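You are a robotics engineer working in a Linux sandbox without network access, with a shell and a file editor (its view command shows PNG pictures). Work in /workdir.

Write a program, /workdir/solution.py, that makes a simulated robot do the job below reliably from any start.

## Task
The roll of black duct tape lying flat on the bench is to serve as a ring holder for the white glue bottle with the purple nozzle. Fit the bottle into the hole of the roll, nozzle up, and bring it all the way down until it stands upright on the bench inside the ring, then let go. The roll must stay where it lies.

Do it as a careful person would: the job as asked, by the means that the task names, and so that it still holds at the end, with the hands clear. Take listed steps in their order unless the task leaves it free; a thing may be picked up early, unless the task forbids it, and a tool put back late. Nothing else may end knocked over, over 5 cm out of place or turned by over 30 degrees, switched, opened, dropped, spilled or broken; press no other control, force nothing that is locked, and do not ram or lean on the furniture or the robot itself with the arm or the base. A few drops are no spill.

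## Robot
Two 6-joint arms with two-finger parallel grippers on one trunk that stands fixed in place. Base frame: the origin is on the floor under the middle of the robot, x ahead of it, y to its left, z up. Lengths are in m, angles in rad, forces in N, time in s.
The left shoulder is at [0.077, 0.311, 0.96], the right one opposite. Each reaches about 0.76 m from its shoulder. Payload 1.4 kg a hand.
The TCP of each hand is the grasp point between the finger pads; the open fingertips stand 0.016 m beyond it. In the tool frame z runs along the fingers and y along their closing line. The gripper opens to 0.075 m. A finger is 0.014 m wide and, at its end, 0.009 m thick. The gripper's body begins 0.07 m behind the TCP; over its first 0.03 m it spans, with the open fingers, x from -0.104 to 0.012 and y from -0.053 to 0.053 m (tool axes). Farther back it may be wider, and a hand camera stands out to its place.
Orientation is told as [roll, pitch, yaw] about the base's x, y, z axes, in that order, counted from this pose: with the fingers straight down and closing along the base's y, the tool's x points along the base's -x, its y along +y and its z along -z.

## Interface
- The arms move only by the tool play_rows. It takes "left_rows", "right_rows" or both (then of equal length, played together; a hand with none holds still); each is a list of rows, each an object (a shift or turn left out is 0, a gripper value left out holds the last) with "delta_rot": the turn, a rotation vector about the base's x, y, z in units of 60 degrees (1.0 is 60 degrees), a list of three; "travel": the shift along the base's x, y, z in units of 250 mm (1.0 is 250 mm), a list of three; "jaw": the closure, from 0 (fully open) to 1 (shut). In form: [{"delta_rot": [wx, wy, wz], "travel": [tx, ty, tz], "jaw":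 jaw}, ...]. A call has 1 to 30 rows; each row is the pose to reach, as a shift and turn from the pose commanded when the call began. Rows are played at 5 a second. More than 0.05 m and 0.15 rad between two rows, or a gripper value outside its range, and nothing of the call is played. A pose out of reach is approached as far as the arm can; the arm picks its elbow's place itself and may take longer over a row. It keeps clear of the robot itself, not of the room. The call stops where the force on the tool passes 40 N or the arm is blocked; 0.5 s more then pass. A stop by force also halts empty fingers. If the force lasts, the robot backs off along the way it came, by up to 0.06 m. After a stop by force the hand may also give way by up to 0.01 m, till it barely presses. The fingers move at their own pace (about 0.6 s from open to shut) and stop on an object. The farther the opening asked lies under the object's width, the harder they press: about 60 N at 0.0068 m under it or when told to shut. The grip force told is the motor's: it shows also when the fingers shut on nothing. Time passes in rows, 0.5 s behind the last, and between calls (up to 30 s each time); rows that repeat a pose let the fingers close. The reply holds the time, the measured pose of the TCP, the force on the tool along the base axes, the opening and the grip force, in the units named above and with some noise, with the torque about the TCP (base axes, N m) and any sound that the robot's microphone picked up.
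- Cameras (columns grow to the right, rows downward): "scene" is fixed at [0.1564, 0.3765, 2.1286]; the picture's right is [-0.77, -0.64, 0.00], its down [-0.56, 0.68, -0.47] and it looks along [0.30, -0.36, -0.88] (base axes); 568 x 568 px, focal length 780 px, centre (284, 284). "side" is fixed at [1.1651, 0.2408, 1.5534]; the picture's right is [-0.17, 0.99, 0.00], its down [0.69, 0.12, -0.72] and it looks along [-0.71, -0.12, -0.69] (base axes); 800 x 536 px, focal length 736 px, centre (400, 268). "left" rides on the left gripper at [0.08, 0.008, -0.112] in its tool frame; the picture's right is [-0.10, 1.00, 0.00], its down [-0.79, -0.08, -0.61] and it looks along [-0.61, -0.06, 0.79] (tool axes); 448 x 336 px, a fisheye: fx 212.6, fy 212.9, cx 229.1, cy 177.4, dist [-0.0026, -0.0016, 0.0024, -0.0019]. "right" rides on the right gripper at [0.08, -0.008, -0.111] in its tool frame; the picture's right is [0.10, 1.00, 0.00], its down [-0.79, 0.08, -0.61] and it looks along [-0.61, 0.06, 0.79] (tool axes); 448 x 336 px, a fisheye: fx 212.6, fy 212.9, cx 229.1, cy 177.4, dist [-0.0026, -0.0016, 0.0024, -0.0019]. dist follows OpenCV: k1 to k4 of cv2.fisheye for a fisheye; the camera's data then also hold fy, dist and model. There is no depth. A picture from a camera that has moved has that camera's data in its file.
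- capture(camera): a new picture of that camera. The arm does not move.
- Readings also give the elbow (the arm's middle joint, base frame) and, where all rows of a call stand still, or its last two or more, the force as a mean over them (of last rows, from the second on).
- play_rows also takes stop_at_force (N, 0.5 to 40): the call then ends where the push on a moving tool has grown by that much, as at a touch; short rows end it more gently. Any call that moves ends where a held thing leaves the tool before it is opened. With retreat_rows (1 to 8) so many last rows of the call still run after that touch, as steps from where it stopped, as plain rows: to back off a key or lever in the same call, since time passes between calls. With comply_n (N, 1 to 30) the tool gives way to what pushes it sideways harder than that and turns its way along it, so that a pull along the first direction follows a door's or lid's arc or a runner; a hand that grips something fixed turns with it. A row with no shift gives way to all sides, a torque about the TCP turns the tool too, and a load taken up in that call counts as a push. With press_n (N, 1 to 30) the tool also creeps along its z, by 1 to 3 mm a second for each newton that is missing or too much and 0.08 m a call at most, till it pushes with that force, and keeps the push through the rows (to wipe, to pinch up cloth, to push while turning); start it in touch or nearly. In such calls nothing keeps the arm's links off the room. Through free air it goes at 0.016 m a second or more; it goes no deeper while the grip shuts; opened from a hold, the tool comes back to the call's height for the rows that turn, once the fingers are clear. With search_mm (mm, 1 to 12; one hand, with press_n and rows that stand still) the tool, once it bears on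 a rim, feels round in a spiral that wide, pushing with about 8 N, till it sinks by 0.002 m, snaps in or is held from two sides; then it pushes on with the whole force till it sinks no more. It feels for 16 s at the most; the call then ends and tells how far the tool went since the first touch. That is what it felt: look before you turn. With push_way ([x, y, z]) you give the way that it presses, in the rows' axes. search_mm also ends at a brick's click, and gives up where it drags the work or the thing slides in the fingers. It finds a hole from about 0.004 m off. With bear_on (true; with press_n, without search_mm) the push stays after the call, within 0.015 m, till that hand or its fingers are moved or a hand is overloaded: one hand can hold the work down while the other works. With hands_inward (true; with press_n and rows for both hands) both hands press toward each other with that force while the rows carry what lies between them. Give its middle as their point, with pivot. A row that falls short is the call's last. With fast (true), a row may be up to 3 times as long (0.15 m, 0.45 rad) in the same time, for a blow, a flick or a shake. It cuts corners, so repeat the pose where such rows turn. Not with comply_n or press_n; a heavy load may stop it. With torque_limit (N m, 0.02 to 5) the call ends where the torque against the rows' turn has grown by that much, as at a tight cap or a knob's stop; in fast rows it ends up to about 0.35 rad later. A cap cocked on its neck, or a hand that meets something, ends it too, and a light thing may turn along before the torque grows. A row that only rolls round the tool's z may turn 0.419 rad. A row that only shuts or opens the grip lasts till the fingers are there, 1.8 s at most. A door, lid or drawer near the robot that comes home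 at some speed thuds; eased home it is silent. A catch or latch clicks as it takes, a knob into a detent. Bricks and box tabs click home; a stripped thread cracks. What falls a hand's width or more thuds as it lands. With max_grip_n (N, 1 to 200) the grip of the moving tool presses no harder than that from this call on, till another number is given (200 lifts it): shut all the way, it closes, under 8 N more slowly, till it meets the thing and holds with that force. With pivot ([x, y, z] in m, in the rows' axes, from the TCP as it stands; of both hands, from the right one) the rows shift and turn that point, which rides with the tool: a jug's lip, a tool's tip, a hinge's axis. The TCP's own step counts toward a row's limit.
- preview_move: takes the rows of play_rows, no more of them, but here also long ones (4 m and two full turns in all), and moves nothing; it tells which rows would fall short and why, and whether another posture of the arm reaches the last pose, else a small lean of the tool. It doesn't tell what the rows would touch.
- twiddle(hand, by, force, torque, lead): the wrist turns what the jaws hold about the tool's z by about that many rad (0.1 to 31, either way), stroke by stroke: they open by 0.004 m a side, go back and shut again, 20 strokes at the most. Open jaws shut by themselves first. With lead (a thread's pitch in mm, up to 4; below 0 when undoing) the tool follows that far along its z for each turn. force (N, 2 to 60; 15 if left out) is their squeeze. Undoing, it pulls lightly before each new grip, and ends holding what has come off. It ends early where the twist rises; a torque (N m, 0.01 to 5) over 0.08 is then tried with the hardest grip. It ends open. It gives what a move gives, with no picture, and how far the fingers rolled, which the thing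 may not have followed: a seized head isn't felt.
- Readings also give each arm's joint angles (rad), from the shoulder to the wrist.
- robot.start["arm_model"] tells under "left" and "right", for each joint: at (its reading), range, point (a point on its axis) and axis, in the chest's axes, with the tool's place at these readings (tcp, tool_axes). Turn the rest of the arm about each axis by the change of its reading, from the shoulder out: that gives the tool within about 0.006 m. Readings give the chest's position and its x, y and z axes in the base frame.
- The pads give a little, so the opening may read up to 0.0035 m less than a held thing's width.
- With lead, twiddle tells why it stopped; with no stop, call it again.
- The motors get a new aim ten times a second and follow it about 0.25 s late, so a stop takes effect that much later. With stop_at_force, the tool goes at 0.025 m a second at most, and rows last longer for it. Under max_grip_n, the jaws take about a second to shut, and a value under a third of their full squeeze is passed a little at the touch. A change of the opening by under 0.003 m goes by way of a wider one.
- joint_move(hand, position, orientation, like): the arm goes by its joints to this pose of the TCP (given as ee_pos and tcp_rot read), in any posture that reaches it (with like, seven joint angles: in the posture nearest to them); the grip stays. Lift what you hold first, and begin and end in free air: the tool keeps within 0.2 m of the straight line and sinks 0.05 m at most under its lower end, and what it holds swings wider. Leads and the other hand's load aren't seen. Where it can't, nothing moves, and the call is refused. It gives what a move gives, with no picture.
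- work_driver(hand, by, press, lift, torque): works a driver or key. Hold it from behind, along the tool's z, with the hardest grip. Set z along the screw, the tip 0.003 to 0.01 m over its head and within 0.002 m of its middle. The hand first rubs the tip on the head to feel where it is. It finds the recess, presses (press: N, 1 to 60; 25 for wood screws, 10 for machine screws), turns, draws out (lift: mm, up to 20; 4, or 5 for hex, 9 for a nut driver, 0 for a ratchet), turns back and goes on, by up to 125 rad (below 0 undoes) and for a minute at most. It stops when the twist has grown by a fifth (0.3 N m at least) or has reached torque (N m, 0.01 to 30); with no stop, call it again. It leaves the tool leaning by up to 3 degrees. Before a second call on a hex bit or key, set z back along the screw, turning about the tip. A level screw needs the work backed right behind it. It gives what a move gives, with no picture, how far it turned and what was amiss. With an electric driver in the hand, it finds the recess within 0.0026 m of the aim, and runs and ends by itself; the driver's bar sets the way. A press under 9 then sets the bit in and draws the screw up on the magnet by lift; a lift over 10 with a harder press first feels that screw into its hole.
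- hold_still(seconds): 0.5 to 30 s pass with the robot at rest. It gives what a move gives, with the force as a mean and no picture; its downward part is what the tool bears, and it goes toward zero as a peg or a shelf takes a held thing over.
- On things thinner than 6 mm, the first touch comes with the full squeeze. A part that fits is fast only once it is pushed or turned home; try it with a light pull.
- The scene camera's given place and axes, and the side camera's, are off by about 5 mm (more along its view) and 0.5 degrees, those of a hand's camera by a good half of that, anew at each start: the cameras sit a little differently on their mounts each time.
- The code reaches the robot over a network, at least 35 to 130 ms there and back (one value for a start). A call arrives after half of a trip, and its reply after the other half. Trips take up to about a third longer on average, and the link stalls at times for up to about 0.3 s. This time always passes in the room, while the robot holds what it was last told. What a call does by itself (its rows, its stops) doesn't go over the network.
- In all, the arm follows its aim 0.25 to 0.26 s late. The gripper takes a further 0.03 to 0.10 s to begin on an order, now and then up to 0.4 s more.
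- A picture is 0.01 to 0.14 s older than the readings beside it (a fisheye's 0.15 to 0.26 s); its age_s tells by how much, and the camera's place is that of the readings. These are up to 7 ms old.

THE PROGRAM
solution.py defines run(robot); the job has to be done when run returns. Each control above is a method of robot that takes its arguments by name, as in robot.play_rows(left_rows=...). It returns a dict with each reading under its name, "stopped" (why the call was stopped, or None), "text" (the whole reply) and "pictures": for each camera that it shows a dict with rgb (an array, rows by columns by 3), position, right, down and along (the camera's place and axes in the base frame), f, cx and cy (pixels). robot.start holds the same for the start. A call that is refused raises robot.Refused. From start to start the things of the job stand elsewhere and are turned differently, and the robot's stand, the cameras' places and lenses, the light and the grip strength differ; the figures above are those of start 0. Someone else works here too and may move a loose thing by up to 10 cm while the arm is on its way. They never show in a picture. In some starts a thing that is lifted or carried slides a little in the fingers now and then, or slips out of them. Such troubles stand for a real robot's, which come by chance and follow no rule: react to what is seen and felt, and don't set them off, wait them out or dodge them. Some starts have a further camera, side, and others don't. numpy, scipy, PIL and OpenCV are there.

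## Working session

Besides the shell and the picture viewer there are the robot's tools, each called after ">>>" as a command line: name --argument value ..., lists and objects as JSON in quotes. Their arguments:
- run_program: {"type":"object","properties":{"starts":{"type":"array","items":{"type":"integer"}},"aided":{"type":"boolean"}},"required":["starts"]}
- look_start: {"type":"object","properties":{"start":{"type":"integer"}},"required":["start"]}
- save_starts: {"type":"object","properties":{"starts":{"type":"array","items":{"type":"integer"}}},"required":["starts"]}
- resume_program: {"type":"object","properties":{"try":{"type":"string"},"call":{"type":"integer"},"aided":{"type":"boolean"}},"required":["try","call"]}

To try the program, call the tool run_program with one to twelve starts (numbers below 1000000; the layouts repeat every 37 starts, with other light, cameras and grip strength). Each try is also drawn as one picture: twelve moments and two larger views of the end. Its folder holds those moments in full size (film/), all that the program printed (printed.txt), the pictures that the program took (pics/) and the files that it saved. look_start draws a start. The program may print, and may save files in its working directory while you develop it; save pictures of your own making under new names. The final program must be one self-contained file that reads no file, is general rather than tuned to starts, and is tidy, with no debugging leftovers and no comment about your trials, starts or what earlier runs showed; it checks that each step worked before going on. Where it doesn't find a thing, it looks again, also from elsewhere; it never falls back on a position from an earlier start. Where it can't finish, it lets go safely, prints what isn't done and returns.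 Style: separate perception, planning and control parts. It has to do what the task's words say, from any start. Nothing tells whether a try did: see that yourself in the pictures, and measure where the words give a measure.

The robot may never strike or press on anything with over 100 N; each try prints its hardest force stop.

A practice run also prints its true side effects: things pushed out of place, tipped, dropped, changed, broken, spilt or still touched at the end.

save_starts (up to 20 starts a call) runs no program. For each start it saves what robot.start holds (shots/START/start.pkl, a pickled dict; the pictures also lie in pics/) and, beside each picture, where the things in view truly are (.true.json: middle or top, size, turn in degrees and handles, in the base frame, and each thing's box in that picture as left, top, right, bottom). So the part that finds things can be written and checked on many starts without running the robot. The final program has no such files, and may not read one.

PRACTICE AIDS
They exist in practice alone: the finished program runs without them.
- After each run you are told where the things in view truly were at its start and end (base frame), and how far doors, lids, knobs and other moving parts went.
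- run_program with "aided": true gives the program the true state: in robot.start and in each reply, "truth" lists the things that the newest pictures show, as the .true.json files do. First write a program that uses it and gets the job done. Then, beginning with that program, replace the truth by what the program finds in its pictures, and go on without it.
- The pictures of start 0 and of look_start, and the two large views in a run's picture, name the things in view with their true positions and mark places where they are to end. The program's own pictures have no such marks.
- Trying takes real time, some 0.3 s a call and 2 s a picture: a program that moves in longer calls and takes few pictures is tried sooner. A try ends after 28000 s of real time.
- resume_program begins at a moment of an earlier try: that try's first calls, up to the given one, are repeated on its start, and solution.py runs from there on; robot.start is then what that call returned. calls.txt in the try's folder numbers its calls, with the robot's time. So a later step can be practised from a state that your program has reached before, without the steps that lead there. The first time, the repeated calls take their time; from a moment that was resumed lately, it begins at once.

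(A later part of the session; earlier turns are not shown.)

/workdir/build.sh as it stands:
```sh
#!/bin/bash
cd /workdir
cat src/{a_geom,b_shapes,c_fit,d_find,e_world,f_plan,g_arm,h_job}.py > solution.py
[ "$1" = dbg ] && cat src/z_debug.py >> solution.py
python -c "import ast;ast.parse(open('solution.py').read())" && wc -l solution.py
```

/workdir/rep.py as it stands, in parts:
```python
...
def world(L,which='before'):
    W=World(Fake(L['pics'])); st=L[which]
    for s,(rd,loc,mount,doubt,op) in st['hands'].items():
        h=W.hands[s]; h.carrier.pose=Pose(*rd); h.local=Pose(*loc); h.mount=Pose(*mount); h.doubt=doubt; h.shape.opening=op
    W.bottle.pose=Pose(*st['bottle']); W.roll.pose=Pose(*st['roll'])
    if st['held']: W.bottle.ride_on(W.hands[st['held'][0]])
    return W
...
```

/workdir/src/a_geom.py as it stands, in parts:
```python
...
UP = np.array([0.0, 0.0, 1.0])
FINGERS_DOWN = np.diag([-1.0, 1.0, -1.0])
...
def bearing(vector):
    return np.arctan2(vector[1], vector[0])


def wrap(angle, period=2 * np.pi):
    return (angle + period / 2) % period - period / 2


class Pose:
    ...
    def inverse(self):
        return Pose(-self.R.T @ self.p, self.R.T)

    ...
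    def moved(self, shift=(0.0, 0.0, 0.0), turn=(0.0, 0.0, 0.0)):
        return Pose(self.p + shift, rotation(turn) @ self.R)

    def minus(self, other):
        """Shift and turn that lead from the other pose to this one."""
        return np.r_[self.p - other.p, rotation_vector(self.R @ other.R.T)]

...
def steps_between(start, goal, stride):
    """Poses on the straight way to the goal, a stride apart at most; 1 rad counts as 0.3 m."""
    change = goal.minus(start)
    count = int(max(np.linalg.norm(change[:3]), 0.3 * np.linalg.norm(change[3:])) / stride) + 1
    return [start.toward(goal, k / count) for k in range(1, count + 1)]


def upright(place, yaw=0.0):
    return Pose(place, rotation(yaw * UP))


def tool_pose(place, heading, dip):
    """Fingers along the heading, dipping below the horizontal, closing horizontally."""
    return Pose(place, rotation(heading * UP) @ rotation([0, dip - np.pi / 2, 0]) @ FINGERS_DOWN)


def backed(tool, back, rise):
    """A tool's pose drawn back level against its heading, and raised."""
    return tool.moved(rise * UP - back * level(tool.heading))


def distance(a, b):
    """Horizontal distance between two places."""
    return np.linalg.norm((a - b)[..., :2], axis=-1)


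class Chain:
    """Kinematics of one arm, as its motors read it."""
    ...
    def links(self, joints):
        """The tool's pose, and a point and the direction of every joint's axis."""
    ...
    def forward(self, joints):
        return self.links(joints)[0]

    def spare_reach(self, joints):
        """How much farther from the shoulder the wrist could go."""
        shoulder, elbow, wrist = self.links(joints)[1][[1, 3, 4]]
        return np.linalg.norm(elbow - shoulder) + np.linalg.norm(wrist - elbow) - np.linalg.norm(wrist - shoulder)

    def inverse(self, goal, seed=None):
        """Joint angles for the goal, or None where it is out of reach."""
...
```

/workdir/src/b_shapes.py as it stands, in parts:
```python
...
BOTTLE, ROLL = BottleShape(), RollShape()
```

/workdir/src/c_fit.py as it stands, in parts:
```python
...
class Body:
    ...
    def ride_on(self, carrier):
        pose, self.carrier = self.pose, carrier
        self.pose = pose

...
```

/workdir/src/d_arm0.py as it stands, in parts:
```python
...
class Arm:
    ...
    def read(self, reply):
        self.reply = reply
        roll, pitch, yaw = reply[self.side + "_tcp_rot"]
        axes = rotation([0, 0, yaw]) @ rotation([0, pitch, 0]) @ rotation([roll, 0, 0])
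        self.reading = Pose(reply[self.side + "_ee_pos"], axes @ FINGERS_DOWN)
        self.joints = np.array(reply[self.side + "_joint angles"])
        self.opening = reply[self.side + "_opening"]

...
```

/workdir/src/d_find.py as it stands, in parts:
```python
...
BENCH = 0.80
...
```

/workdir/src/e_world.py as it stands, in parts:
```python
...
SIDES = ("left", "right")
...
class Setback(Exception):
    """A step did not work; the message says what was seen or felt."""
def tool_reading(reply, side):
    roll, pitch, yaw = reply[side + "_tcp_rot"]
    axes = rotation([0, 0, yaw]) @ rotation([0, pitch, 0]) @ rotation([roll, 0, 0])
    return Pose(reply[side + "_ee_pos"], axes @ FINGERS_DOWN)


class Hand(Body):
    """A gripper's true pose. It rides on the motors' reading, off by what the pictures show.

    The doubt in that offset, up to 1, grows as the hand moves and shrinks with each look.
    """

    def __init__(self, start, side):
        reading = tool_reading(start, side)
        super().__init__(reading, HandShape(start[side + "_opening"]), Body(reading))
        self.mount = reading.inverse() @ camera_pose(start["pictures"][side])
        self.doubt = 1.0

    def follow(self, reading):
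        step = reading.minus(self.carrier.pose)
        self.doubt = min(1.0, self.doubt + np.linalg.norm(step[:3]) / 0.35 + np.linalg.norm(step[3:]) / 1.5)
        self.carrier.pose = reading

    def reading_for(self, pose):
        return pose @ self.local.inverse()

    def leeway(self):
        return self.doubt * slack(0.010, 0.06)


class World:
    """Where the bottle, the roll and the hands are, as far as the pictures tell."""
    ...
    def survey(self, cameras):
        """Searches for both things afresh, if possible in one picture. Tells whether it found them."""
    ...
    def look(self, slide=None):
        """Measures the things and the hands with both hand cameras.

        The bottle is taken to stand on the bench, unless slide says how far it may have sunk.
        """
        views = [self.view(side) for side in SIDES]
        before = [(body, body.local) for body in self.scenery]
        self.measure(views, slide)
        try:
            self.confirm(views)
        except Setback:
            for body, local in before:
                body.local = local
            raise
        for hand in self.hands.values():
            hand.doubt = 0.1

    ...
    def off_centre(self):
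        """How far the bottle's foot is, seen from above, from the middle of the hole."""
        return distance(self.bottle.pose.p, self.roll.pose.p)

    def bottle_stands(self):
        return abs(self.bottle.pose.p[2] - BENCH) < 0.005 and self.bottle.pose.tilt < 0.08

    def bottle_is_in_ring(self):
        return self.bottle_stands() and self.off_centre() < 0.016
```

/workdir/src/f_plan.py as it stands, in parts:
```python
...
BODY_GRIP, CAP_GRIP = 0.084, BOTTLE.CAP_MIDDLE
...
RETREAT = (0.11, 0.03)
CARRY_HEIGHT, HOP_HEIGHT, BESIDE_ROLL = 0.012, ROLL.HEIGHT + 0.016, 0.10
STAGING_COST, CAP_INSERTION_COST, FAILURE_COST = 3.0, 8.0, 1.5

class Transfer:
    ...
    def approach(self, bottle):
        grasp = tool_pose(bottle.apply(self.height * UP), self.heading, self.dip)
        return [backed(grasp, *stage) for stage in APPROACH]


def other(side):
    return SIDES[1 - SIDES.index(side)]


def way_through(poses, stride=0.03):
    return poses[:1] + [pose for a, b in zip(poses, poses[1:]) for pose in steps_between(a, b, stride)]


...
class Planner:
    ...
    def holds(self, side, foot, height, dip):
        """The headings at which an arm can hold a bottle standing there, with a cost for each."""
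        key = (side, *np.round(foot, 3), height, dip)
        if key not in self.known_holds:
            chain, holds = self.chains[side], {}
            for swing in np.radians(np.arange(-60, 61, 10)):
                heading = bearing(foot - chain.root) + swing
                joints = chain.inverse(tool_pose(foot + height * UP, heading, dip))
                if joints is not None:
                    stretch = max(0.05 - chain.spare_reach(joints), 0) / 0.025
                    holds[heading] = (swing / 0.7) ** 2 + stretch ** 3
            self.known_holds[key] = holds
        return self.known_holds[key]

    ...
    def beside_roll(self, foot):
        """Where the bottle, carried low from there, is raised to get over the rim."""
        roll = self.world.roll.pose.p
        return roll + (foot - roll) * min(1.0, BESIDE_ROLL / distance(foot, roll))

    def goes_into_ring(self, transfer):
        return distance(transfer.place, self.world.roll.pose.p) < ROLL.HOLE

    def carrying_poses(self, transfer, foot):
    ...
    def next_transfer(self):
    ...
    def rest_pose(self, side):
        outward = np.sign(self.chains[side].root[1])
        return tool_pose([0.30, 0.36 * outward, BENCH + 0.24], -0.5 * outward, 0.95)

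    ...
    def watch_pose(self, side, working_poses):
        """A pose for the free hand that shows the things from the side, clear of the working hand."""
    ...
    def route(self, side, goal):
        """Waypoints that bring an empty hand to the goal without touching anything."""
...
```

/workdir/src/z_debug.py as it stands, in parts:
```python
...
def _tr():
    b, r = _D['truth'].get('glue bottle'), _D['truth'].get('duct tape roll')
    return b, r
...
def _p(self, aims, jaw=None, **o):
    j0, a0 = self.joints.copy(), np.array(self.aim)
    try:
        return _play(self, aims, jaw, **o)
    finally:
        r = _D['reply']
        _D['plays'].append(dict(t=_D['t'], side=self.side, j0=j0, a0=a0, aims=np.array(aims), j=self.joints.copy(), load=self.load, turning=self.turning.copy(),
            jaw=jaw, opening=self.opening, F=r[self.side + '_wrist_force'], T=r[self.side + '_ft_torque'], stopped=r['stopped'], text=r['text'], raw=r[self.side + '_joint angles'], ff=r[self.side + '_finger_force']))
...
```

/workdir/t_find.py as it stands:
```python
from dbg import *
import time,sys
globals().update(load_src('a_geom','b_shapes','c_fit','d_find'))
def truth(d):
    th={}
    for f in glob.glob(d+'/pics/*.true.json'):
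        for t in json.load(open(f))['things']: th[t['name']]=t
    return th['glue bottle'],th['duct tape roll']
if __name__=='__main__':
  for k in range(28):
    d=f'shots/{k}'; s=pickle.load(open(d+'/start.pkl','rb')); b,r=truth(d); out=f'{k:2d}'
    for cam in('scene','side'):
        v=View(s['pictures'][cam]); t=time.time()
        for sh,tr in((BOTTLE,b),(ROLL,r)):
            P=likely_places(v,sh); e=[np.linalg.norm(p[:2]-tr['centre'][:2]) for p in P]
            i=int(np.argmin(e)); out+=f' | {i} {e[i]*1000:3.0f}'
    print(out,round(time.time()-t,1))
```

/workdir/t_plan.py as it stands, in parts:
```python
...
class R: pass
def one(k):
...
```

```bash
cd /workdir && mkdir -p old && cp -r src old/src_v1 && cat > src/g_arm.py <<'E'


# ----------------------------------------------------------------------------
# Control: one arm
# ----------------------------------------------------------------------------

# Of each joint: N m per rad that it gives way, and the rad by which friction holds it back.
STIFFNESS = np.array([80.0, 80.0, 1.0, 80.0, 11.5, 11.5, 11.5])
FRICTION = np.array([0.004, 0.017, 0.0, 0.011, 0.010, 0.005, 0.004])
BOTTLE_WEIGHT, GRIP_FORCE = 3.05, 40
ROWS_PER_CALL = 30


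class Arm:
    """Moves a hand along straight lines, aiming past the goal by what the soft joints lose."""

    def __init__(self, robot, side, hand):
        self.robot, self.side, self.hand = robot, side, hand
        self.chain = Chain(robot.start, side)
        self.joints = self.aim = self.chain.home
        self.aim_is_known = True
        self.load = 0.0

    @property
    def opening(self):
        return self.hand.shape.opening

    def send(self, control, aim, **arguments):
        """Calls a control of the robot that leaves the motors at this aim, and takes its readings."""
        try:
            reply = control(**arguments)
        except self.robot.Refused as refusal:
            raise Setback(f"the {self.side} arm refused a move: {refusal}") from refusal
        self.hand.follow(tool_reading(reply, self.side))
        self.hand.shape.opening = reply[self.side + "_opening"]
        rough = np.array(reply[self.side + "_joint angles"])
        exact = self.chain.inverse(self.hand.carrier.pose, rough)
        self.joints, self.aim = rough if exact is None else exact, aim
        if reply["stopped"]:
            self.aim, self.aim_is_known = self.joints, False
            raise Setback(reply["stopped"])

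    def play(self, aims, jaw=None, **options):
        """Sends joint aims as rows, each a shift and turn from the last aim of the call before."""
        for first in range(0, len(aims), ROWS_PER_CALL):
            part, origin, rows = aims[first:first + ROWS_PER_CALL], self.chain.forward(self.aim), []
            for aim in part:
                step = self.chain.forward(aim).minus(origin)
                rows.append({"travel": (step[:3] / 0.25).tolist(), "delta_rot": (step[3:] / (np.pi / 3)).tolist()})
                if jaw is not None:
                    rows[-1]["jaw"] = jaw
            self.send(self.robot.play_rows, part[-1], **{self.side + "_rows": rows}, **options)

    def anchor(self):
        """After a stop the motors' aim is only roughly known: sets it to where the empty hand is."""
        if not self.aim_is_known:
            reading = self.hand.carrier.pose
            self.send(self.robot.joint_move, self.joints, hand=self.side, position=reading.p.tolist(),
                      orientation=tool_angles(reading), like=self.joints.tolist())
            self.aim_is_known = True

    def sag(self, joints):
        tool, points, axes = self.chain.links(joints)
        return -self.load * np.cross(axes, tool.p - points)[:, 2] / STIFFNESS

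    def move(self, *goals, stride=0.012):
        """Takes the true hand through the goals, a stride at most in each row.

        The last row drops the lead against friction, so that the hand does not creep on.
        """
        way = way_through([self.hand.pose, *goals], stride)[1:]
        joints, aims = self.joints, [self.aim]
        for pose in way:
            ahead = self.chain.inverse(self.hand.reading_for(pose), joints)
            if ahead is None:
                raise Setback(f"the {self.side} arm cannot reach that far")
            turning = np.sign(ahead - joints) * (np.abs(ahead - joints) > 0.002 / len(way))
            aim = ahead - self.sag(ahead) + turning * FRICTION
            rows = steps_between(self.chain.forward(aims[-1]), self.chain.forward(aim), 0.04)
            aims.extend(np.linspace(aims[-1], aim, len(rows) + 1)[1:])
            joints = ahead
        self.play([*aims[1:], aims[-1], joints - self.sag(joints)])

    def bear(self, load):
        """From the next move on, allows for this weight in the hand."""
        self.load = load
        self.hand.doubt = min(1.0, self.hand.doubt + 0.15)

    def shut(self):
        self.play([self.aim] * 4, jaw=1.0, max_grip_n=GRIP_FORCE)

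    def open(self):
        self.play([self.aim] * 3, jaw=0.0)
E
cat > src/h_job.py <<'E'


# ----------------------------------------------------------------------------
# Control: the job
# ----------------------------------------------------------------------------

ATTEMPTS = 14
GRIP_WIDTHS = {BODY_GRIP: (0.037, 0.054), CAP_GRIP: (0.025, 0.033)}
SHUT, OPEN = 0.004, 0.070
SMALL_SLIDE, LONG_SLIDE = 0.018, 0.12
HOVER_HEIGHT, ENTERED_HEIGHT = ROLL.HEIGHT + 0.010, ROLL.HEIGHT - 0.016


class Slip(Setback):
    """The bottle did not stay in the fingers as it was gripped."""


class Job:
    def __init__(self, robot):
        self.world = World(robot)
        self.planner = Planner(robot.start, self.world)
        self.arms = {side: Arm(robot, side, self.world.hands[side]) for side in SIDES}
        self.bottle, self.roll = self.world.things
        self.worker = None
        self.grip_width = 0.0
        self.safe_place = None

    def run(self):
        for _ in range(ATTEMPTS):
            try:
                self.find_things()
                self.bring_bottle_into_ring()
                self.rest()
            except Setback as setback:
                print("Setback:", setback)
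                self.let_go()
            else:
                print("Done: the bottle stands upright on the bench inside the roll.")
                return
        print("Not done: the bottle does not stand inside the roll.")

    def find_things(self):
        if self.world.survey(self.world.fixed_cameras):
            return
        for outlook in (self.planner.rest_pose, self.planner.overlook_pose):
            for side in SIDES:
                self.travel(side, outlook(side))
            if self.world.survey([*self.world.fixed_cameras, *SIDES]):
                return
        raise Setback("no camera shows both the roll and the bottle standing")

    def bring_bottle_into_ring(self):
        for _ in range(3):
            if self.world.bottle_is_in_ring():
                return
            transfer = self.planner.next_transfer()
            try:
                self.do_transfer(transfer)
            except Setback as setback:
                if not isinstance(setback, Slip):
                    self.planner.failures.append(transfer)
                raise
        if not self.world.bottle_is_in_ring():
            raise Setback("the bottle is still outside the ring")

    def do_transfer(self, transfer):
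        watcher, foot = other(transfer.side), self.bottle.pose.p
        carrying = self.planner.carrying_poses(transfer, foot)
        self.travel(watcher, self.planner.watch_pose(watcher, transfer.approach(self.bottle.pose) + carrying))
        self.pick_up(transfer)
        if self.planner.goes_into_ring(transfer):
            self.carry_low(self.planner.beside_roll(on_bench(self.bottle.pose.p)), transfer.last_heading)
            self.watch_closely(watcher, carrying[1:])
            self.insert()
            self.set_down(self.roll.pose.p)
        else:
            self.carry_low(transfer.place, transfer.last_heading)
            self.set_down(transfer.place)
        self.world.look(SMALL_SLIDE)
        if not self.world.bottle_stands():
            raise Setback("the bottle has not come down on the bench")
        self.release()
        self.world.look(slide=0.0)
        if not self.world.bottle_stands():
            raise Setback("the bottle does not stand upright after letting go")
        self.bottle.pose = upright(on_bench(self.bottle.pose.p), self.bottle.pose.yaw)

    def travel(self, side, goal):
        self.arms[side].anchor()
        self.arms[side].move(*self.planner.route(side, goal), stride=0.035)

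    def watch_closely(self, side, working_poses):
        pose, roll = self.planner.watch_pose(side, working_poses), self.roll.pose.p
        if distance(pose.p, roll) < distance(self.world.hands[side].pose.p, roll) - 0.05:
            self.travel(side, pose)
            self.world.look(SMALL_SLIDE)

    def pick_up(self, transfer):
        """Closes in on the bottle, looking at each stage, grips it and lifts it a little."""
        self.travel(transfer.side, transfer.approach(self.bottle.pose)[0])
        arm = self.worker = self.arms[transfer.side]
        planned = self.bottle.pose
        for stage in (1, 2, 2):
            self.world.look()
            change = self.bottle.pose.minus(planned)
            if np.linalg.norm(change[:3]) > 0.025 or abs(change[5]) > 0.3:
                raise Setback("the bottle does not stand as it did when the grip was planned")
            goal = transfer.approach(self.bottle.pose)[stage]
            if np.linalg.norm(goal.p - arm.hand.pose.p) > 0.003:
                arm.move(goal)
        self.safe_place = self.bottle.pose.p
        arm.shut()
        narrowest, widest = GRIP_WIDTHS[transfer.height]
        if not narrowest < arm.opening < widest:
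            raise Setback(f"the fingers closed to {arm.opening:.3f} m, which does not fit the grip")
        if transfer.height == BODY_GRIP:
            squared = wrap(arm.hand.pose.heading - self.bottle.pose.yaw, np.pi)
            self.bottle.pose = self.bottle.pose.moved(turn=0.5 * squared * UP)
        self.bottle.ride_on(arm.hand)
        self.grip_width = arm.opening
        arm.bear(BOTTLE_WEIGHT)
        self.carry(self.holding(self.bottle.pose.p + CARRY_HEIGHT * UP), stride=0.004)
        self.world.look(SMALL_SLIDE)

    def holding(self, foot, heading=None):
        """The pose of the working hand that holds the bottle upright with its foot there."""
        turn = 0.0 if heading is None else wrap(heading - self.worker.hand.pose.heading)
        return upright(foot, self.bottle.pose.yaw + turn) @ self.bottle.local.inverse()

    def carry(self, *poses, stride=0.01):
        """Moves the hand with the bottle, and feels whether it still holds it as before."""
        try:
            self.worker.move(*poses, stride=stride)
        finally:
            if abs(self.worker.opening - self.grip_width) > 0.0025:
                raise Slip(f"the grip closed from {self.grip_width:.3f} m to {self.worker.opening:.3f} m")

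    def carry_low(self, place, heading):
        """Carries the bottle just above the bench in short moves, looking on the way."""
        start, first_heading = self.bottle.pose.p, self.worker.hand.pose.heading
        legs = 1 + int(distance(start, place) / 0.08)
        for share in np.arange(1, legs + 1) / legs:
            self.safe_place = on_bench(start + share * (place - start))
            goal = self.holding(self.safe_place + CARRY_HEIGHT * UP,
                                first_heading + share * wrap(heading - first_heading))
            for pose in steps_between(self.worker.hand.pose, goal, 0.028):
                self.carry(pose)
            self.world.look(SMALL_SLIDE)

    def insert(self):
        """Raises the bottle over the rim, centres it on the hole and lowers it in."""
        self.carry(self.holding(self.safe_place + HOP_HEIGHT * UP), stride=0.012)
        self.world.look(SMALL_SLIDE)
        way = [self.holding(self.safe_place + HOP_HEIGHT * UP)] if self.bottle.pose.p[2] < BENCH + HOVER_HEIGHT else []
        for tolerance in (0.003, 0.004, 0.005, 0.006):
            way += [self.holding(self.roll.pose.p + height * UP) for height in (HOP_HEIGHT, HOVER_HEIGHT)]
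            self.carry(*way, stride=0.012)
            self.world.look(SMALL_SLIDE)
            if self.world.misfit() < tolerance:
                break
            way = []
        else:
            raise Setback("the bottle does not come to hang over the middle of the hole")
        for height in (ENTERED_HEIGHT, CARRY_HEIGHT):
            self.carry(self.holding(self.roll.pose.p + height * UP), stride=0.008)
            self.world.look(SMALL_SLIDE)
            if self.bottle.pose.p[2] > BENCH + ROLL.HEIGHT - 0.005:
                raise Setback("the bottle has not gone into the hole")

    def set_down(self, place):
        """Lets the bench take the bottle's weight; the soft arm sinks on as long as it does not."""
        arm = self.worker
        self.carry(self.holding(on_bench(place) + 0.004 * UP), stride=0.006)
        for _ in range(4):
            hanging = arm.hand.pose
            arm.bear(0.0)
            arm.move(hanging.moved(-0.005 * UP), stride=0.002)
            sunk = hanging.p[2] - arm.hand.pose.p[2]
            if sunk < 0.014:
                return
            arm.bear(BOTTLE_WEIGHT)
            arm.move(hanging.moved((0.004 - sunk) * UP))
        raise Setback("the bottle finds nothing to stand on")

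    def unload(self):
        """Takes the pull for the bottle's weight off the arm."""
        if self.worker.load:
            self.worker.bear(0.0)
            self.worker.move(self.worker.hand.pose)

    def release(self):
        """Opens the fingers and draws the hand back."""
        arm = self.worker
        self.bottle.ride_on(None)
        arm.open()
        if arm.opening < OPEN:
            raise Setback("the fingers have not opened")
        arm.anchor()
        arm.move(backed(arm.hand.pose, *RETREAT))
        self.worker = None

    def let_go(self):
        """After a setback: puts a held bottle down where it can stand, and clears the hands."""
        if self.bottle.carrier and self.worker.opening > SHUT:
            attempt(lambda: self.world.look(LONG_SLIDE))
            attempt(self.put_down_safely)
        for _ in range(3):
            if self.worker:
                attempt(self.unload)
                attempt(self.release)
        if not self.worker or self.worker.opening > OPEN:
            self.worker = None
            attempt(self.rest)

    def put_down_safely(self):
        """Takes a bottle that hangs or leans in the fingers upright over free bench, or into the hole."""
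        self.grip_width, foot = self.worker.opening, self.bottle.pose.p
        if self.world.bottle_stands():
            return
        if self.world.off_centre() < 0.012 and foot[2] < BENCH + ROLL.HEIGHT - 0.005:
            foot = self.roll.pose.p
        elif self.world.off_centre() < BESIDE_ROLL - 0.012 and foot[2] > BENCH + 0.5 * ROLL.HEIGHT:
            height = max(foot[2] - BENCH, HOP_HEIGHT)
            self.carry(*[self.holding(on_bench(place) + height * UP) for place in (foot, self.safe_place)])
            foot = self.safe_place
        self.set_down(foot)

    def rest(self):
        for side in SIDES:
            self.travel(side, self.planner.rest_pose(side))


def attempt(step):
    """Does a step of letting go; if it fails, the steps after it still have to be done."""
    try:
        step()
    except Setback as setback:
        print("While letting go:", setback)


def run(robot):
    Job(robot).run()
E
python - <<'E'
import re
def sub(f,a,b):
    s=open(f).read(); assert a in s,(f,a); open(f,'w').write(s.replace(a,b))
sub('src/e_world.py','''class Hand(Body):''','''def tool_angles(pose):
    """Roll, pitch and yaw of a tool's pose, as the robot counts them."""
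    turn = pose.R @ FINGERS_DOWN
    return np.array([np.arctan2(turn[2, 1], turn[2, 2]), -np.arcsin(turn[2, 0]), bearing(turn[:, 0])]).tolist()


def on_bench(place):
    return np.r_[place[:2], BENCH]


class Hand(Body):''')
sub('src/e_world.py','''    def bottle_stands(self):''','''    def misfit(self):
        """The same, but across the bottle, where it has twice the room, it counts half."""
        along, across, _ = self.bottle.pose.R.T @ (on_bench(self.bottle.pose.p) - self.roll.pose.p)
        return np.hypot(along, 0.5 * across)

    def bottle_stands(self):''')
sub('src/f_plan.py','''                joints = chain.inverse(tool_pose(foot + height * UP, heading, dip))
                if joints is not None:
                    stretch = max(0.05 - chain.spare_reach(joints), 0) / 0.025''','''                joints = chain.inverse(tool_pose(foot + top * UP, heading, dip))
                if joints is not None:
                    stretch = max(0.05 - chain.spare_reach(joints), 0) / 0.025''')
sub('src/f_plan.py','''            chain, holds = self.chains[side], {}
''','''            chain, holds = self.chains[side], {}
            top = height + (HOP_HEIGHT if height == BODY_GRIP else CARRY_HEIGHT)
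''')
sub('src/f_plan.py','ROLL.HEIGHT + 0.016, 0.10','ROLL.HEIGHT + 0.018, 0.10')
sub('src/z_debug.py',"turning=self.turning.copy(),","turning=np.sign(np.array(aims[-2]) - aims[-1]) if len(aims) > 1 else 0 * self.joints, known=self.aim_is_known, tr=_tr(), hand=self.hand.pose.p,")
E
cat t_plan.py; ./build.sh dbg
```

```text
from t_find import *
globals().update(load_src('a_geom','b_shapes','c_fit','d_find','e_world','f_plan'))
from multiprocessing import Pool
class R: pass
def one(k):
    d=f'shots/{k}'; s=pickle.load(open(d+'/start.pkl','rb')); b,r=truth(d); out=f'{k:2d}'
    rob=R(); rob.start=s; W=World(rob); P=Planner(s,W); t=time.time()
    W.bottle.pose=upright([*b['centre'][:2],.8],np.radians(b['yaw'])); W.roll.pose=upright([*r['centre'][:2],.8])
    D=np.degrees
    try:
      for i in range(3):
        T=P.next_transfer(); B=W.bottle.pose; o=other(T.side)
        poses=T.approach(B)+P.carrying_poses(T,B.p)
        w=P.watch_pose(o,poses); n1=len(P.route(o,w)); W.hands[o].carrier.pose=w
        n2=len(P.route(T.side,poses[0])); W.hands[T.side].carrier.pose=poses[-1]
        out+=f' | {T.side[0]} {"body" if T.height<.1 else "cap"} dip{D(T.dip):.0f} h{D(T.heading):.0f}>{D(T.last_heading):.0f} sk{D(wrap(T.heading-B.yaw,np.pi)):.0f} c{T.cost:.1f} w({distance(w.p,W.roll.pose.p):.2f},{D(w.heading):.0f}) r{n1}{n2}'
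        if P.goes_into_ring(T):
            W.bottle.pose=upright(P.beside_roll(B.p),T.last_heading); w=P.watch_pose(o,poses[4:]); n=len(P.route(o,w))
            out+=f' w({distance(w.p,W.roll.pose.p):.2f},{D(w.heading):.0f}) r{n}'; break
        out+=f' d{distance(T.place,B.p):.2f}'
        W.bottle.pose=upright(T.place,B.yaw+T.last_heading-T.heading)
    except Setback as e: out+=' SETBACK '+str(e)
    return out+f' {time.time()-t:.0f}s'
if __name__=='__main__':
    print('\n'.join(Pool(2).map(one,range(28))))
1382 solution.py
```

```bash
cd /workdir && export OMP_NUM_THREADS=1 OPENBLAS_NUM_THREADS=1 && python t_plan.py | sed 's/ w([^)]*) r[0-9]*//g'
```

```text
 0 | l cap dip15 h10>-44 sk-73 c6.0 d0.06 | r body dip20 h28>20 sk-1 c1.0 2s
 1 | r cap dip15 h17>19 sk10 c9.5 2s
 2 | r body dip20 h64>38 sk-18 c2.2 1s
 3 | l body dip20 h-70>-30 sk11 c4.8 3s
 4 | r body dip20 h56>32 sk-14 c3.7 6s
 5 | l body dip25 h-24>-40 sk-7 c0.7 1s
 6 | l body dip20 h-43>-35 sk27 c6.4 1s
 7 | l body dip25 h14>-24 sk-10 c1.1 1s
 8 | l body dip25 h-64>-32 sk16 c2.4 1s
 9 | l cap dip15 h-48>-6 sk-24 c7.1 d0.22 | r body dip20 h15>17 sk-3 c0.6 4s
10 | l body dip25 h14>-22 sk-10 c0.7 1s
11 | l body dip25 h9>-19 sk-3 c0.5 1s
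12 | r body dip25 h57>25 sk-3 c0.8 1s
13 | l cap dip5 h8>-28 sk-50 c8.5 d0.21 | r body dip20 h21>13 sk-1 c1.0 5s
14 | r cap dip25 h15>35 sk70 c5.6 d0.00 | r body dip20 h-15>5 sk20 c2.7 2s
15 | l body dip20 h-57>-32 sk8 c1.8 1s
16 | l body dip25 h2>-23 sk-10 c0.7 1s
17 | l cap dip25 h6>-43 sk-81 c6.0 d0.11 | r body dip20 h29>23 sk-8 c1.1 2s
18 | l body dip25 h-6>-29 sk1 c0.2 1s
19 | l body dip25 h-52>-36 sk4 c0.6 1s
20 | l body dip25 h-50>-35 sk13 c1.0 1s
21 | r body dip20 h38>21 sk14 c3.1 3s
22 | l body dip25 h-60>-35 sk31 c4.2 3s
23 | l body dip20 h-24>-34 sk5 c2.9 1s
24 | l cap dip25 h-24>-17 sk-46 c4.0 d0.15 | r body dip25 h27>14 sk-2 c0.0 6s
25 | l body dip20 h-12>-31 sk3 c2.4 1s
26 | l body dip25 h-24>-36 sk1 c0.0 1s
27 | r body dip25 h29>24 sk5 c0.2 1s
```

```bash
cd /workdir && export OMP_NUM_THREADS=1 OPENBLAS_NUM_THREADS=1 && sed -i 's/= 3.0, 8.0, 1.5/= 3.0, 14.0, 1.5/' src/f_plan.py && python - <<'E'
from t_plan import *
for k in (1,3,6,22):
    b,r=truth(f'shots/{k}'); print(b['centre'],b['yaw'],r['centre']); print(one(k))
E
./build.sh dbg
```

```text
[0.749, -0.083, 0.887] -173.0 [0.627, -0.107, 0.825]
 1 | r cap dip15 h17>19 sk10 c15.5 w(0.18,-60) r11 w(0.18,-60) r1 1s
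[0.631, 0.09, 0.887] 99.0 [0.679, -0.06, 0.825]
 3 | l body dip20 h-70>-30 sk11 c4.8 w(0.18,50) r11 w(0.18,50) r1 2s
[0.71, 0.019, 0.887] 110.0 [0.641, -0.101, 0.825]
 6 | l body dip20 h-43>-35 sk27 c6.4 w(0.18,40) r11 w(0.18,40) r1 1s
[0.65, 0.193, 0.887] -91.0 [0.615, -0.088, 0.825]
22 | l body dip25 h-60>-35 sk31 c4.2 w(0.18,40) r11 w(0.18,40) r1 4s
1382 solution.py
```

>>> run_program --starts '[0,1,3,6,9,13,21,22]' --aided true

```text
start 0: the program ran to its end; ended at 551 s after 302 calls; force stops 0; side effects: none; picture: runs/012_start0/film.png
truly, at the start (base frame, m): glue bottle middle [0.666, 0.082, 0.887], turned 83.0 degrees; strand board bench top middle [1.067, -0.45, 0.791], turned -90.0 degrees; duct tape roll middle [0.706, -0.068, 0.825], turned -52.0 degrees
truly, at the end (base frame, m): glue bottle middle [0.705, -0.068, 0.887], turned 5.0 degrees; strand board bench top middle [1.067, -0.45, 0.791], turned -90.0 degrees; duct tape roll middle [0.706, -0.068, 0.825], turned -52.0 degrees; oil dish middle [0.205, -0.625, 0.82], turned -90.0 degrees; paint brush middle [0.36, -0.68, 0.808], turned 94.0 degrees; pencil middle [0.425, -0.655, 0.804], turned -98.0 degrees; pliers handle middle [0.654, -0.32, 0.809], turned to 0.0 degrees (shut 0.0, open 28.0); seam roller middle [0.62, -0.501, 0.812], turned -122.0 degrees
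truly, parts that move: pliers handle turns from 0 (shut) to 28 (open) degrees: 0 at the start, 0 to 0 on the way, 0 at the end; roller wheel turns from 0 (shut) to 360 (open) degrees: -0.2 at the start, -0.2 to -0.2 on the way, -0.2 at the end; tape release button slides from 0 (shut) to 3 (open) mm: -0 at the start, -0 to -0 on the way, -0 at the end
left h0.141 dip15 10>-44
right h0.084 dip20 27>19
Setback: stopped in row 7 (right hand): the arm was blocked; the commanded pose is now the measured one
right h0.084 dip20 27>19
Setback: the grip closed from 0.041 m to 0.004 m
right h0.084 dip20 27>19
Setback: the grip closed from 0.042 m to 0.029 m
right h0.084 dip20 27>19
Setback: stopped in row 11 (right hand): the arm was blocked; the commanded pose is now the measured one
While letting go: the bottle finds nothing to stand on
right h0.141 dip5 26>19
Setback: the grip closed from 0.029 m to 0.000 m
right h0.141 dip5 25>19
Setback: stopped in row 6 (right hand): the arm was blocked; the commanded pose is now the measured one
right h0.141 dip5 25>19
Setback: stopped in row 7 (right hand): the arm was blocked; the commanded pose is now the measured one
right h0.141 dip5 25>19
Setback: stopped in row 7 (right hand): the arm was blocked; the commanded pose is now the measured one
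right h0.141 dip5 25>19
Setback: stopped in row 4 (right hand): the arm was blocked; the commanded pose is now the measured one
right h0.084 dip20 25>19
Done: the bottle stands upright on the bench inside the roll.

start 1: the program ran to its end; ended at 61 s after 44 calls; force stops 0; side effects: none; picture: runs/012_start1/film.png
truly, at the start (base frame, m): glue bottle middle [0.749, -0.083, 0.887], turned -173.0 degrees; strand board bench top middle [1.067, -0.45, 0.791], turned -90.0 degrees; duct tape roll middle [0.627, -0.107, 0.825], turned -52.0 degrees
truly, at the end (base frame, m): glue bottle middle [0.625, -0.109, 0.887], turned -172.0 degrees; strand board bench top middle [1.067, -0.45, 0.791], turned -90.0 degrees; duct tape roll middle [0.627, -0.107, 0.825], turned -52.0 degrees; oil dish middle [0.205, -0.625, 0.82], turned -90.0 degrees; paint brush middle [0.36, -0.68, 0.808], turned 94.0 degrees; pencil middle [0.425, -0.655, 0.804], turned -98.0 degrees; seam roller middle [0.619, -0.501, 0.812], turned -122.0 degrees; pliers handle middle [0.654, -0.32, 0.809], turned to 0.0 degrees (shut 0.0, open 28.0); roller wheel middle [0.658, -0.439, 0.816], turned to -0.2 degrees (shut 0.0, open 360.0); beeswax block middle [0.275, -0.74, 0.811], turned -78.0 degrees
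truly, parts that move: pliers handle turns from 0 (shut) to 28 (open) degrees: 0 at the start, 0 to 0 on the way, 0 at the end; roller wheel turns from 0 (shut) to 360 (open) degrees: -0.2 at the start, -0.2 to -0.2 on the way, -0.2 at the end
right h0.141 dip15 17>18
Done: the bottle stands upright on the bench inside the roll.

start 3: the program ran to its end; ended at 73 s after 48 calls; force stops 0; side effects: none; picture: runs/012_start3/film.png
truly, at the start (base frame, m): glue bottle middle [0.631, 0.09, 0.887], turned 99.0 degrees; strand board bench top middle [1.117, -0.4, 0.791], turned -90.0 degrees; duct tape roll middle [0.679, -0.06, 0.825], turned -52.0 degrees
truly, at the end (base frame, m): glue bottle middle [0.677, -0.059, 0.887], turned 136.0 degrees; strand board bench top middle [1.117, -0.4, 0.791], turned -90.0 degrees; duct tape roll middle [0.678, -0.06, 0.825], turned -52.0 degrees; oil dish middle [0.255, -0.575, 0.82], turned -90.0 degrees; paint brush middle [0.41, -0.63, 0.808], turned 94.0 degrees; pencil middle [0.475, -0.605, 0.804], turned -98.0 degrees; beeswax block middle [0.325, -0.69, 0.811], turned -78.0 degrees; seam roller middle [0.669, -0.451, 0.812], turned -122.0 degrees
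truly, parts that move: pliers handle turns from 0 (shut) to 28 (open) degrees: 0 at the start, 0 to 0 on the way, 0 at the end; roller wheel turns from 0 (shut) to 360 (open) degrees: -0.2 at the start, -0.2 to -0.2 on the way, -0.2 at the end; tape release button slides from 0 (shut) to 3 (open) mm: -0 at the start, -0 to -0 on the way, -0 at the end
left h0.084 dip20 -70>-30
Done: the bottle stands upright on the bench inside the roll.

start 6: the program ran to its end; ended at 159 s after 93 calls; force stops 0; side effects: none; picture: runs/012_start6/film.png
truly, at the start (base frame, m): glue bottle middle [0.71, 0.019, 0.887], turned 110.0 degrees; strand board bench top middle [1.067, -0.4, 0.791], turned -90.0 degrees; duct tape roll middle [0.641, -0.101, 0.825], turned -52.0 degrees; pliers handle middle [0.654, -0.27, 0.809], turned to 0.0 degrees (shut 0.0, open 28.0); pliers middle [0.68, -0.273, 0.808], turned -121.0 degrees
truly, at the end (base frame, m): glue bottle middle [0.639, -0.099, 0.887], turned 139.0 degrees; strand board bench top middle [1.067, -0.4, 0.791], turned -90.0 degrees; duct tape roll middle [0.641, -0.101, 0.825], turned -52.0 degrees; paint brush middle [0.36, -0.63, 0.808], turned 94.0 degrees; pencil middle [0.425, -0.605, 0.804], turned -98.0 degrees; seam roller middle [0.619, -0.451, 0.812], turned -122.0 degrees; roller wheel middle [0.658, -0.389, 0.816], turned to -0.2 degrees (shut 0.0, open 360.0); pliers handle middle [0.654, -0.27, 0.809], turned to 0.0 degrees (shut 0.0, open 28.0); eraser middle [0.475, -0.68, 0.806], turned -65.0 degrees
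truly, parts that move: pliers handle turns from 0 (shut) to 28 (open) degrees: 0 at the start, 0 to 0 on the way, 0 at the end; roller wheel turns from 0 (shut) to 360 (open) degrees: -0.2 at the start, -0.2 to -0.2 on the way, -0.2 at the end; tape release button slides from 0 (shut) to 3 (open) mm: -0 at the start, -0 to -0 on the way, -0 at the end; measuring tape slides from 0 (shut) to 50 (open) mm: 44 at the start, 44 to 50 on the way, 50 at the end
left h0.141 dip5 -43>-3
Setback: the grip closed from 0.029 m to 0.000 m
left h0.084 dip20 -43>-34
Setback: the grip closed from 0.049 m to 0.043 m
left h0.084 dip20 -26>-34
Done: the bottle stands upright on the bench inside the roll.

start 9: the program ran to its end; ended at 250 s after 144 calls; force stops 0; side effects: none; picture: runs/012_start9/film.png
truly, at the start (base frame, m): glue bottle middle [0.686, 0.209, 0.887], turned 156.0 degrees; strand board bench top middle [1.067, -0.4, 0.791], turned -90.0 degrees; duct tape roll middle [0.683, -0.109, 0.825], turned -52.0 degrees
truly, at the end (base frame, m): glue bottle middle [0.677, -0.112, 0.887], turned -161.0 degrees; strand board bench top middle [1.067, -0.4, 0.791], turned -90.0 degrees; duct tape roll middle [0.68, -0.111, 0.825], turned -52.0 degrees; oil dish middle [0.205, -0.575, 0.82], turned -90.0 degrees; paint brush middle [0.36, -0.63, 0.808], turned 94.0 degrees; pencil middle [0.425, -0.605, 0.804], turned -98.0 degrees; beeswax block middle [0.275, -0.69, 0.811], turned -78.0 degrees; seam roller middle [0.619, -0.451, 0.812], turned -122.0 degrees; roller wheel middle [0.658, -0.389, 0.816], turned to -0.2 degrees (shut 0.0, open 360.0); eraser middle [0.475, -0.68, 0.806], turned -65.0 degrees; pliers handle middle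 [0.654, -0.27, 0.809], turned to 0.0 degrees (shut 0.0, open 28.0)
truly, parts that move: pliers handle turns from 0 (shut) to 28 (open) degrees: 0 at the start, 0 to 0 on the way, 0 at the end; roller wheel turns from 0 (shut) to 360 (open) degrees: -0.2 at the start, -0.2 to -0.2 on the way, -0.2 at the end; measuring tape slides from 0 (shut) to 50 (open) mm: 50 at the start, 44 to 50 on the way, 50 at the end; tape release button slides from 0 (shut) to 3 (open) mm: -0 at the start, -0 to -0 on the way, -0 at the end
left h0.141 dip15 -48>-6
Setback: the grip closed from 0.029 m to 0.013 m
left h0.141 dip15 -48>-6
Setback: the grip closed from 0.029 m to 0.000 m
left h0.141 dip15 -48>-6
right h0.084 dip20 25>17
Setback: the grip closed from 0.041 m to 0.029 m
right h0.084 dip20 25>17
Done: the bottle stands upright on the bench inside the roll.

start 13: the program ran to its end; ended at 114 s after 79 calls; force stops 0; side effects: none; picture: runs/012_start13/film.png
truly, at the start (base frame, m): glue bottle middle [0.75, 0.158, 0.887], turned -122.0 degrees; strand board bench top middle [1.117, -0.45, 0.791], turned -90.0 degrees; duct tape roll middle [0.703, -0.151, 0.825], turned -52.0 degrees
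truly, at the end (base frame, m): glue bottle middle [0.707, -0.149, 0.887], turned -166.0 degrees; strand board bench top middle [1.117, -0.45, 0.791], turned -90.0 degrees; duct tape roll middle [0.708, -0.149, 0.825], turned -52.0 degrees; oil dish middle [0.255, -0.625, 0.82], turned -90.0 degrees; paint brush middle [0.41, -0.68, 0.808], turned 94.0 degrees; pencil middle [0.475, -0.655, 0.804], turned -98.0 degrees; seam roller middle [0.669, -0.501, 0.812], turned -122.0 degrees
truly, parts that move: pliers handle turns from 0 (shut) to 28 (open) degrees: 0 at the start, 0 to 0 on the way, 0 at the end; roller wheel turns from 0 (shut) to 360 (open) degrees: -0.2 at the start, -0.2 to -0.2 on the way, -0.2 at the end; tape release button slides from 0 (shut) to 3 (open) mm: -0 at the start, -0 to -0 on the way, -0 at the end
left h0.141 dip5 9>-28
right h0.084 dip20 21>13
Done: the bottle stands upright on the bench inside the roll.

start 21: the program ran to its end; ended at 107 s after 76 calls; force stops 0; side effects: none; picture: runs/012_start21/film.png
truly, at the start (base frame, m): glue bottle middle [0.623, 0.141, 0.887], turned -156.0 degrees; strand board bench top middle [1.067, -0.4, 0.791], turned -90.0 degrees; duct tape roll middle [0.683, -0.059, 0.825], turned -52.0 degrees
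truly, at the end (base frame, m): glue bottle middle [0.683, -0.06, 0.887], turned -163.0 degrees; strand board bench top middle [1.067, -0.4, 0.791], turned -90.0 degrees; duct tape roll middle [0.683, -0.059, 0.825], turned -52.0 degrees; oil dish middle [0.205, -0.575, 0.82], turned -90.0 degrees; paint brush middle [0.36, -0.63, 0.808], turned 94.0 degrees; pencil middle [0.425, -0.605, 0.804], turned -98.0 degrees; beeswax block middle [0.275, -0.69, 0.811], turned -78.0 degrees; seam roller middle [0.62, -0.451, 0.812], turned -122.0 degrees; eraser middle [0.475, -0.68, 0.806], turned -65.0 degrees; roller wheel middle [0.659, -0.388, 0.816], turned to -0.2 degrees (shut 0.0, open 360.0)
truly, parts that move: pliers handle turns from 0 (shut) to 28 (open) degrees: 0 at the start, 0 to 0 on the way, 0 at the end; roller wheel turns from 0 (shut) to 360 (open) degrees: -0.2 at the start, -0.2 to -0.2 on the way, -0.2 at the end; tape release button slides from 0 (shut) to 3 (open) mm: -0 at the start, -0 to -0 on the way, -0 at the end
left h0.141 dip25 -25>-23
right h0.084 dip20 29>21
Done: the bottle stands upright on the bench inside the roll.

start 22: the program ran to its end; ended at 78 s after 52 calls; force stops 0; side effects: none; picture: runs/012_start22/film.png
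truly, at the start (base frame, m): glue bottle middle [0.65, 0.193, 0.887], turned -91.0 degrees; strand board bench top middle [1.067, -0.4, 0.791], turned -90.0 degrees; duct tape roll middle [0.615, -0.088, 0.825], turned -52.0 degrees
truly, at the end (base frame, m): glue bottle middle [0.612, -0.086, 0.887], turned -67.0 degrees; strand board bench top middle [1.067, -0.4, 0.791], turned -90.0 degrees; duct tape roll middle [0.615, -0.088, 0.825], turned -52.0 degrees; oil dish middle [0.205, -0.575, 0.82], turned -90.0 degrees; paint brush middle [0.36, -0.63, 0.808], turned 94.0 degrees; pencil middle [0.425, -0.605, 0.804], turned -98.0 degrees; seam roller middle [0.619, -0.451, 0.812], turned -122.0 degrees; beeswax block middle [0.275, -0.69, 0.811], turned -78.0 degrees; roller wheel middle [0.658, -0.389, 0.816], turned to -0.2 degrees (shut 0.0, open 360.0); pliers handle middle [0.654, -0.27, 0.809], turned to 0.0 degrees (shut 0.0, open 28.0); eraser middle [0.475, -0.68, 0.806], turned -65.0 degrees; pliers middle [0.68, -0.273, 0.808], turned -121.0 degrees
truly, parts that move: pliers handle turns from 0 (shut) to 28 (open) degrees: 0 at the start, 0 to 0 on the way, 0 at the end; roller wheel turns from 0 (shut) to 360 (open) degrees: -0.2 at the start, -0.2 to -0.2 on the way, -0.2 at the end; tape release button slides from 0 (shut) to 3 (open) mm: -0 at the start, -0 to -0 on the way, -0 at the end
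left h0.084 dip25 -60>-35
Done: the bottle stands upright on the bench inside the roll.
```

```bash
cd /workdir && cat > pl.py <<'E'
import sys,pickle,numpy as np
np.set_printoptions(suppress=True,linewidth=200,precision=3)
exec(open('src/a_geom.py').read())
run=sys.argv[1]; t0,t1=map(float,sys.argv[2:4]); mode=sys.argv[4] if len(sys.argv)>4 else ''
P,S=pickle.load(open(f'runs/{run}/plays.pkl','rb'))
C={s:Chain(S,s) for s in('left','right')}
I=[0,1,3,4,5,6]
tp=0
for p in P:
    dt=p['t']-tp; tp=p['t']
    if not t0<=p['t']<=t1: continue
    if mode=='L' and not p['load']: continue
    if mode=='S' and not p['stopped']: continue
    c=C[p['side']]; a=p['aims'][-1]; T=c.forward(p['j']); d=T.minus(c.forward(a)); pk=max(np.linalg.norm(T.p-c.forward(x).p) for x in p['aims'][-3:]); pr=max(np.linalg.norm(T.minus(c.forward(x))[3:]) for x in p['aims'][-3:])
    b,r=p['tr']; 
    print(f"{p['t']:6.1f} {dt:.1f} {p['side'][0]} n{len(p['aims'])} L{p['load']:.0f} op{1000*p['opening']:.0f}",(1000*T.p).round().astype(int),'j-aim',(1000*(p['j']-a))[I].round().astype(int),''.join('-0+'[int(x)+1] for x in p['turning'][I]),f"dz{1000*d[2]:.0f} pk{1000*pk:.0f}/{1000*pr:.0f} sp{1000*c.spare_reach(p['j']):.0f}",'b',*[round(1000*x) for x in b['centre']],b['tilt'],'r',*[round(1000*x) for x in r['centre'][:2]],(p['stopped'] or '')[11:60])
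E
python pl.py 012_start0 60 560 L | cut -c1-200
```

```text
  82.5 2.6 r n7 L3 op41 [663  29 906] j-aim [ 0 35 21 74  1  0] 0--+00 dz-50 pk65/148 sp62 b 677 22 888 2 r 706 -68 row 7 (right hand): the arm was blocked; the comm
 125.7 1.8 r n6 L3 op41 [664  28 922] j-aim [ 0 32 10 52 -3 -2] 0--+00 dz-38 pk53/112 sp64 b 676 21 897 1 r 706 -68 
 128.9 3.2 r n5 L3 op41 [666  29 928] j-aim [-2 18 14 58  1 -2] ++-+++ dz-32 pk33/91 sp61 b 679 21 903 1 r 706 -68 
 130.6 1.7 r n5 L3 op41 [666  31 927] j-aim [-3 21 13 61 -5 -2] ++-+++ dz-34 pk35/95 sp58 b 680 23 903 1 r 706 -68 
 134.3 3.7 r n7 L3 op4 [ 669   33 1023] j-aim [ 0 -9  0  0 -1 -4] ---+-+ dz6 pk9/14 sp47 b 676 25 887 0 r 706 -68 row 7 (right hand): the held thing left the tool;
 178.1 2.6 r n7 L3 op29 [673  35 959] j-aim [-3  2 -5 15 -5 -1] 0--+00 dz-2 pk17/29 sp60 b 676 22 888 0 r 706 -68 
 219.9 1.9 r n6 L3 op41 [664  28 920] j-aim [ 0 31 15 55  0 -2] 0--+00 dz-40 pk55/119 sp65 b 676 21 895 0 r 706 -68 
 222.7 2.8 r n4 L3 op41 [667  28 926] j-aim [-3 22 11 61 -2 -2] ++-+++ dz-33 pk34/94 sp63 b 680 20 902 0 r 706 -68 
 224.1 1.4 r n4 L3 op41 [666  30 928] j-aim [-2 20 17 57 -3  0] ++-+++ dz-34 pk35/93 sp60 b 680 21 903 1 r 706 -68 
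 227.3 3.2 r n7 L3 op41 [664  29 980] j-aim [-2 26 19 49 -1 -1] 0--+-+ dz-37 pk52/113 sp51 b 678 21 955 0 r 706 -68 
 232.0 4.7 r n11 L3 op41 [688 -59 958] j-aim [ 3 28 27 98 -1  2] 0++-00 dz-53 pk54/153 sp64 b 698 -64 936 4 r 706 -68 row 11 (right hand): the arm was blocked; the com
 239.3 7.3 r n15 L3 op41 [669  29 994] j-aim [ -3  27  -7  20  -4 -14] ++-+++ dz-19 pk19/45 sp53 b 684 22 968 4 r 706 -68 
 243.4 4.1 r n17 L3 op41 [669  28 928] j-aim [ -3  22  10   7   0 -12] +++-0+ dz-21 pk22/43 sp67 b 682 22 902 4 r 706 -68 
 246.3 1.2 r n3 L3 op41 [675  31 936] j-aim [-1 26 -1 15  0 -9] 0+--0+ dz-20 pk20/48 sp65 b 689 25 910 7 r 706 -68 
 249.4 1.3 r n3 L3 op41 [680  33 937] j-aim [ 0 23 -1 23  0 -9] 0++-++ dz-21 pk21/47 sp65 b 696 28 911 11 r 706 -68 
 252.2 1.2 r n3 L3 op41 [686  35 938] j-aim [ -1  27  -7  29  -2 -11] 0++-0+ dz-22 pk22/53 sp63 b 702 31 911 14 r 706 -68 
 255.1 1.2 r n3 L3 op41 [692  37 938] j-aim [ -1  33 -16  37   1  -8] 0++-0+ dz-24 pk24/56 sp59 b 708 34 911 17 r 706 -68 
 295.5 1.8 r n6 L3 op29 [717  43 978] j-aim [-2 31 19 61  0  1] 0--+00 dz-47 pk62/129 sp31 b 731 39 894 1 r 706 -68 
 298.1 2.6 r n4 L3 op29 [716  40 975] j-aim [-1 37 15 62  2  1] +-+-+- dz-49 pk58/130 sp33 b 731 32 891 1 r 706 -68 
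 299.6 1.5 r n4 L3 op29 [714  36 978] j-aim [-2 30 24 62  0  0] +-+0+- dz-48 pk55/121 sp35 b 730 28 894 1 r 706 -68 
 302.9 3.3 r n8 L3 op0 [ 712   35 1079] j-aim [-3  0  6  2 -3  2] +--++0 dz-3 pk19/25 sp25 b 727 26 887 0 r 706 -68 row 8 (right hand): the held thing left the tool;
 344.1 2.3 r n6 L3 op29 [714  29 969] j-aim [-1 38 23 72 -1  0] 0--+00 dz-56 pk71/151 sp40 b 726 23 888 2 r 706 -68 row 6 (right hand): the arm was blocked; the comm
 387.1 2.6 r n7 L3 op29 [710  26 969] j-aim [ 1 38 19 79  3  2] 0--+0+ dz-55 pk70/154 sp45 b 722 21 888 2 r 706 -68 row 7 (right hand): the arm was blocked; the comm
 428.3 2.6 r n7 L3 op29 [704  24 968] j-aim [ 0 38 20 74  0  3] 0--+0+ dz-54 pk69/150 sp52 b 717 20 888 2 r 706 -68 row 7 (right hand): the arm was blocked; the comm
 471.6 2.0 r n7 L3 op29 [702  23 984] j-aim [ 1 30 14 56  3 -1] 0--+0+ dz-41 pk56/118 sp54 b 716 20 899 2 r 706 -68 
 474.5 2.9 r n4 L3 op29 [700  23 971] j-aim [-2 28 25 96 -1  3] ++0-+- dz-55 pk55/149 sp54 b 714 17 888 2 r 706 -68 row 4 (right hand): the arm was blocked; the comm
 515.7 2.1 r n7 L3 op44 [701  24 921] j-aim [ 0 31 15 52 -2  0] 0--+00 dz-41 pk56/116 sp35 b 714 16 896 0 r 706 -68 
 518.7 3.0 r n4 L3 op44 [704  23 927] j-aim [-3 21 13 62 -3  2] ++-+++ dz-35 pk36/96 sp33 b 717 14 902 1 r 706 -68 
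 520.1 1.4 r n4 L3 op44 [705  25 932] j-aim [-3 19  9 60 -4  0] ++-+++ dz-31 pk32/88 sp30 b 718 16 907 1 r 706 -68 
 523.1 3.0 r n6 L3 op44 [704  25 987] j-aim [-1 17 19 50 -5 -1] 0--+-+ dz-32 pk47/105 sp19 b 716 17 962 1 r 706 -68 
 527.4 4.3 r n11 L3 op44 [696 -59 969] j-aim [ 1 27 22 53 -1 -1] 0++-00 dz-41 pk41/102 sp61 b 708 -63 947 1 r 706 -68 
 530.4 3.0 r n6 L3 op44 [694 -62 946] j-aim [ 0 23 12 61 -1  1] -++-0- dz-35 pk36/96 sp73 b 706 -67 924 1 r 706 -68 
 533.2 2.8 r n5 L3 op44 [695 -61 924] j-aim [ 2 25 12 62  2  3] 0++-00 dz-36 pk37/99 sp75 b 707 -66 901 0 r 706 -68 
 535.5 2.3 r n4 L3 op44 [696 -62 920] j-aim [ 0 18 14 60  0  4] 0++-+- dz-32 pk33/93 sp78 b 708 -66 897 2 r 706 -68 
```

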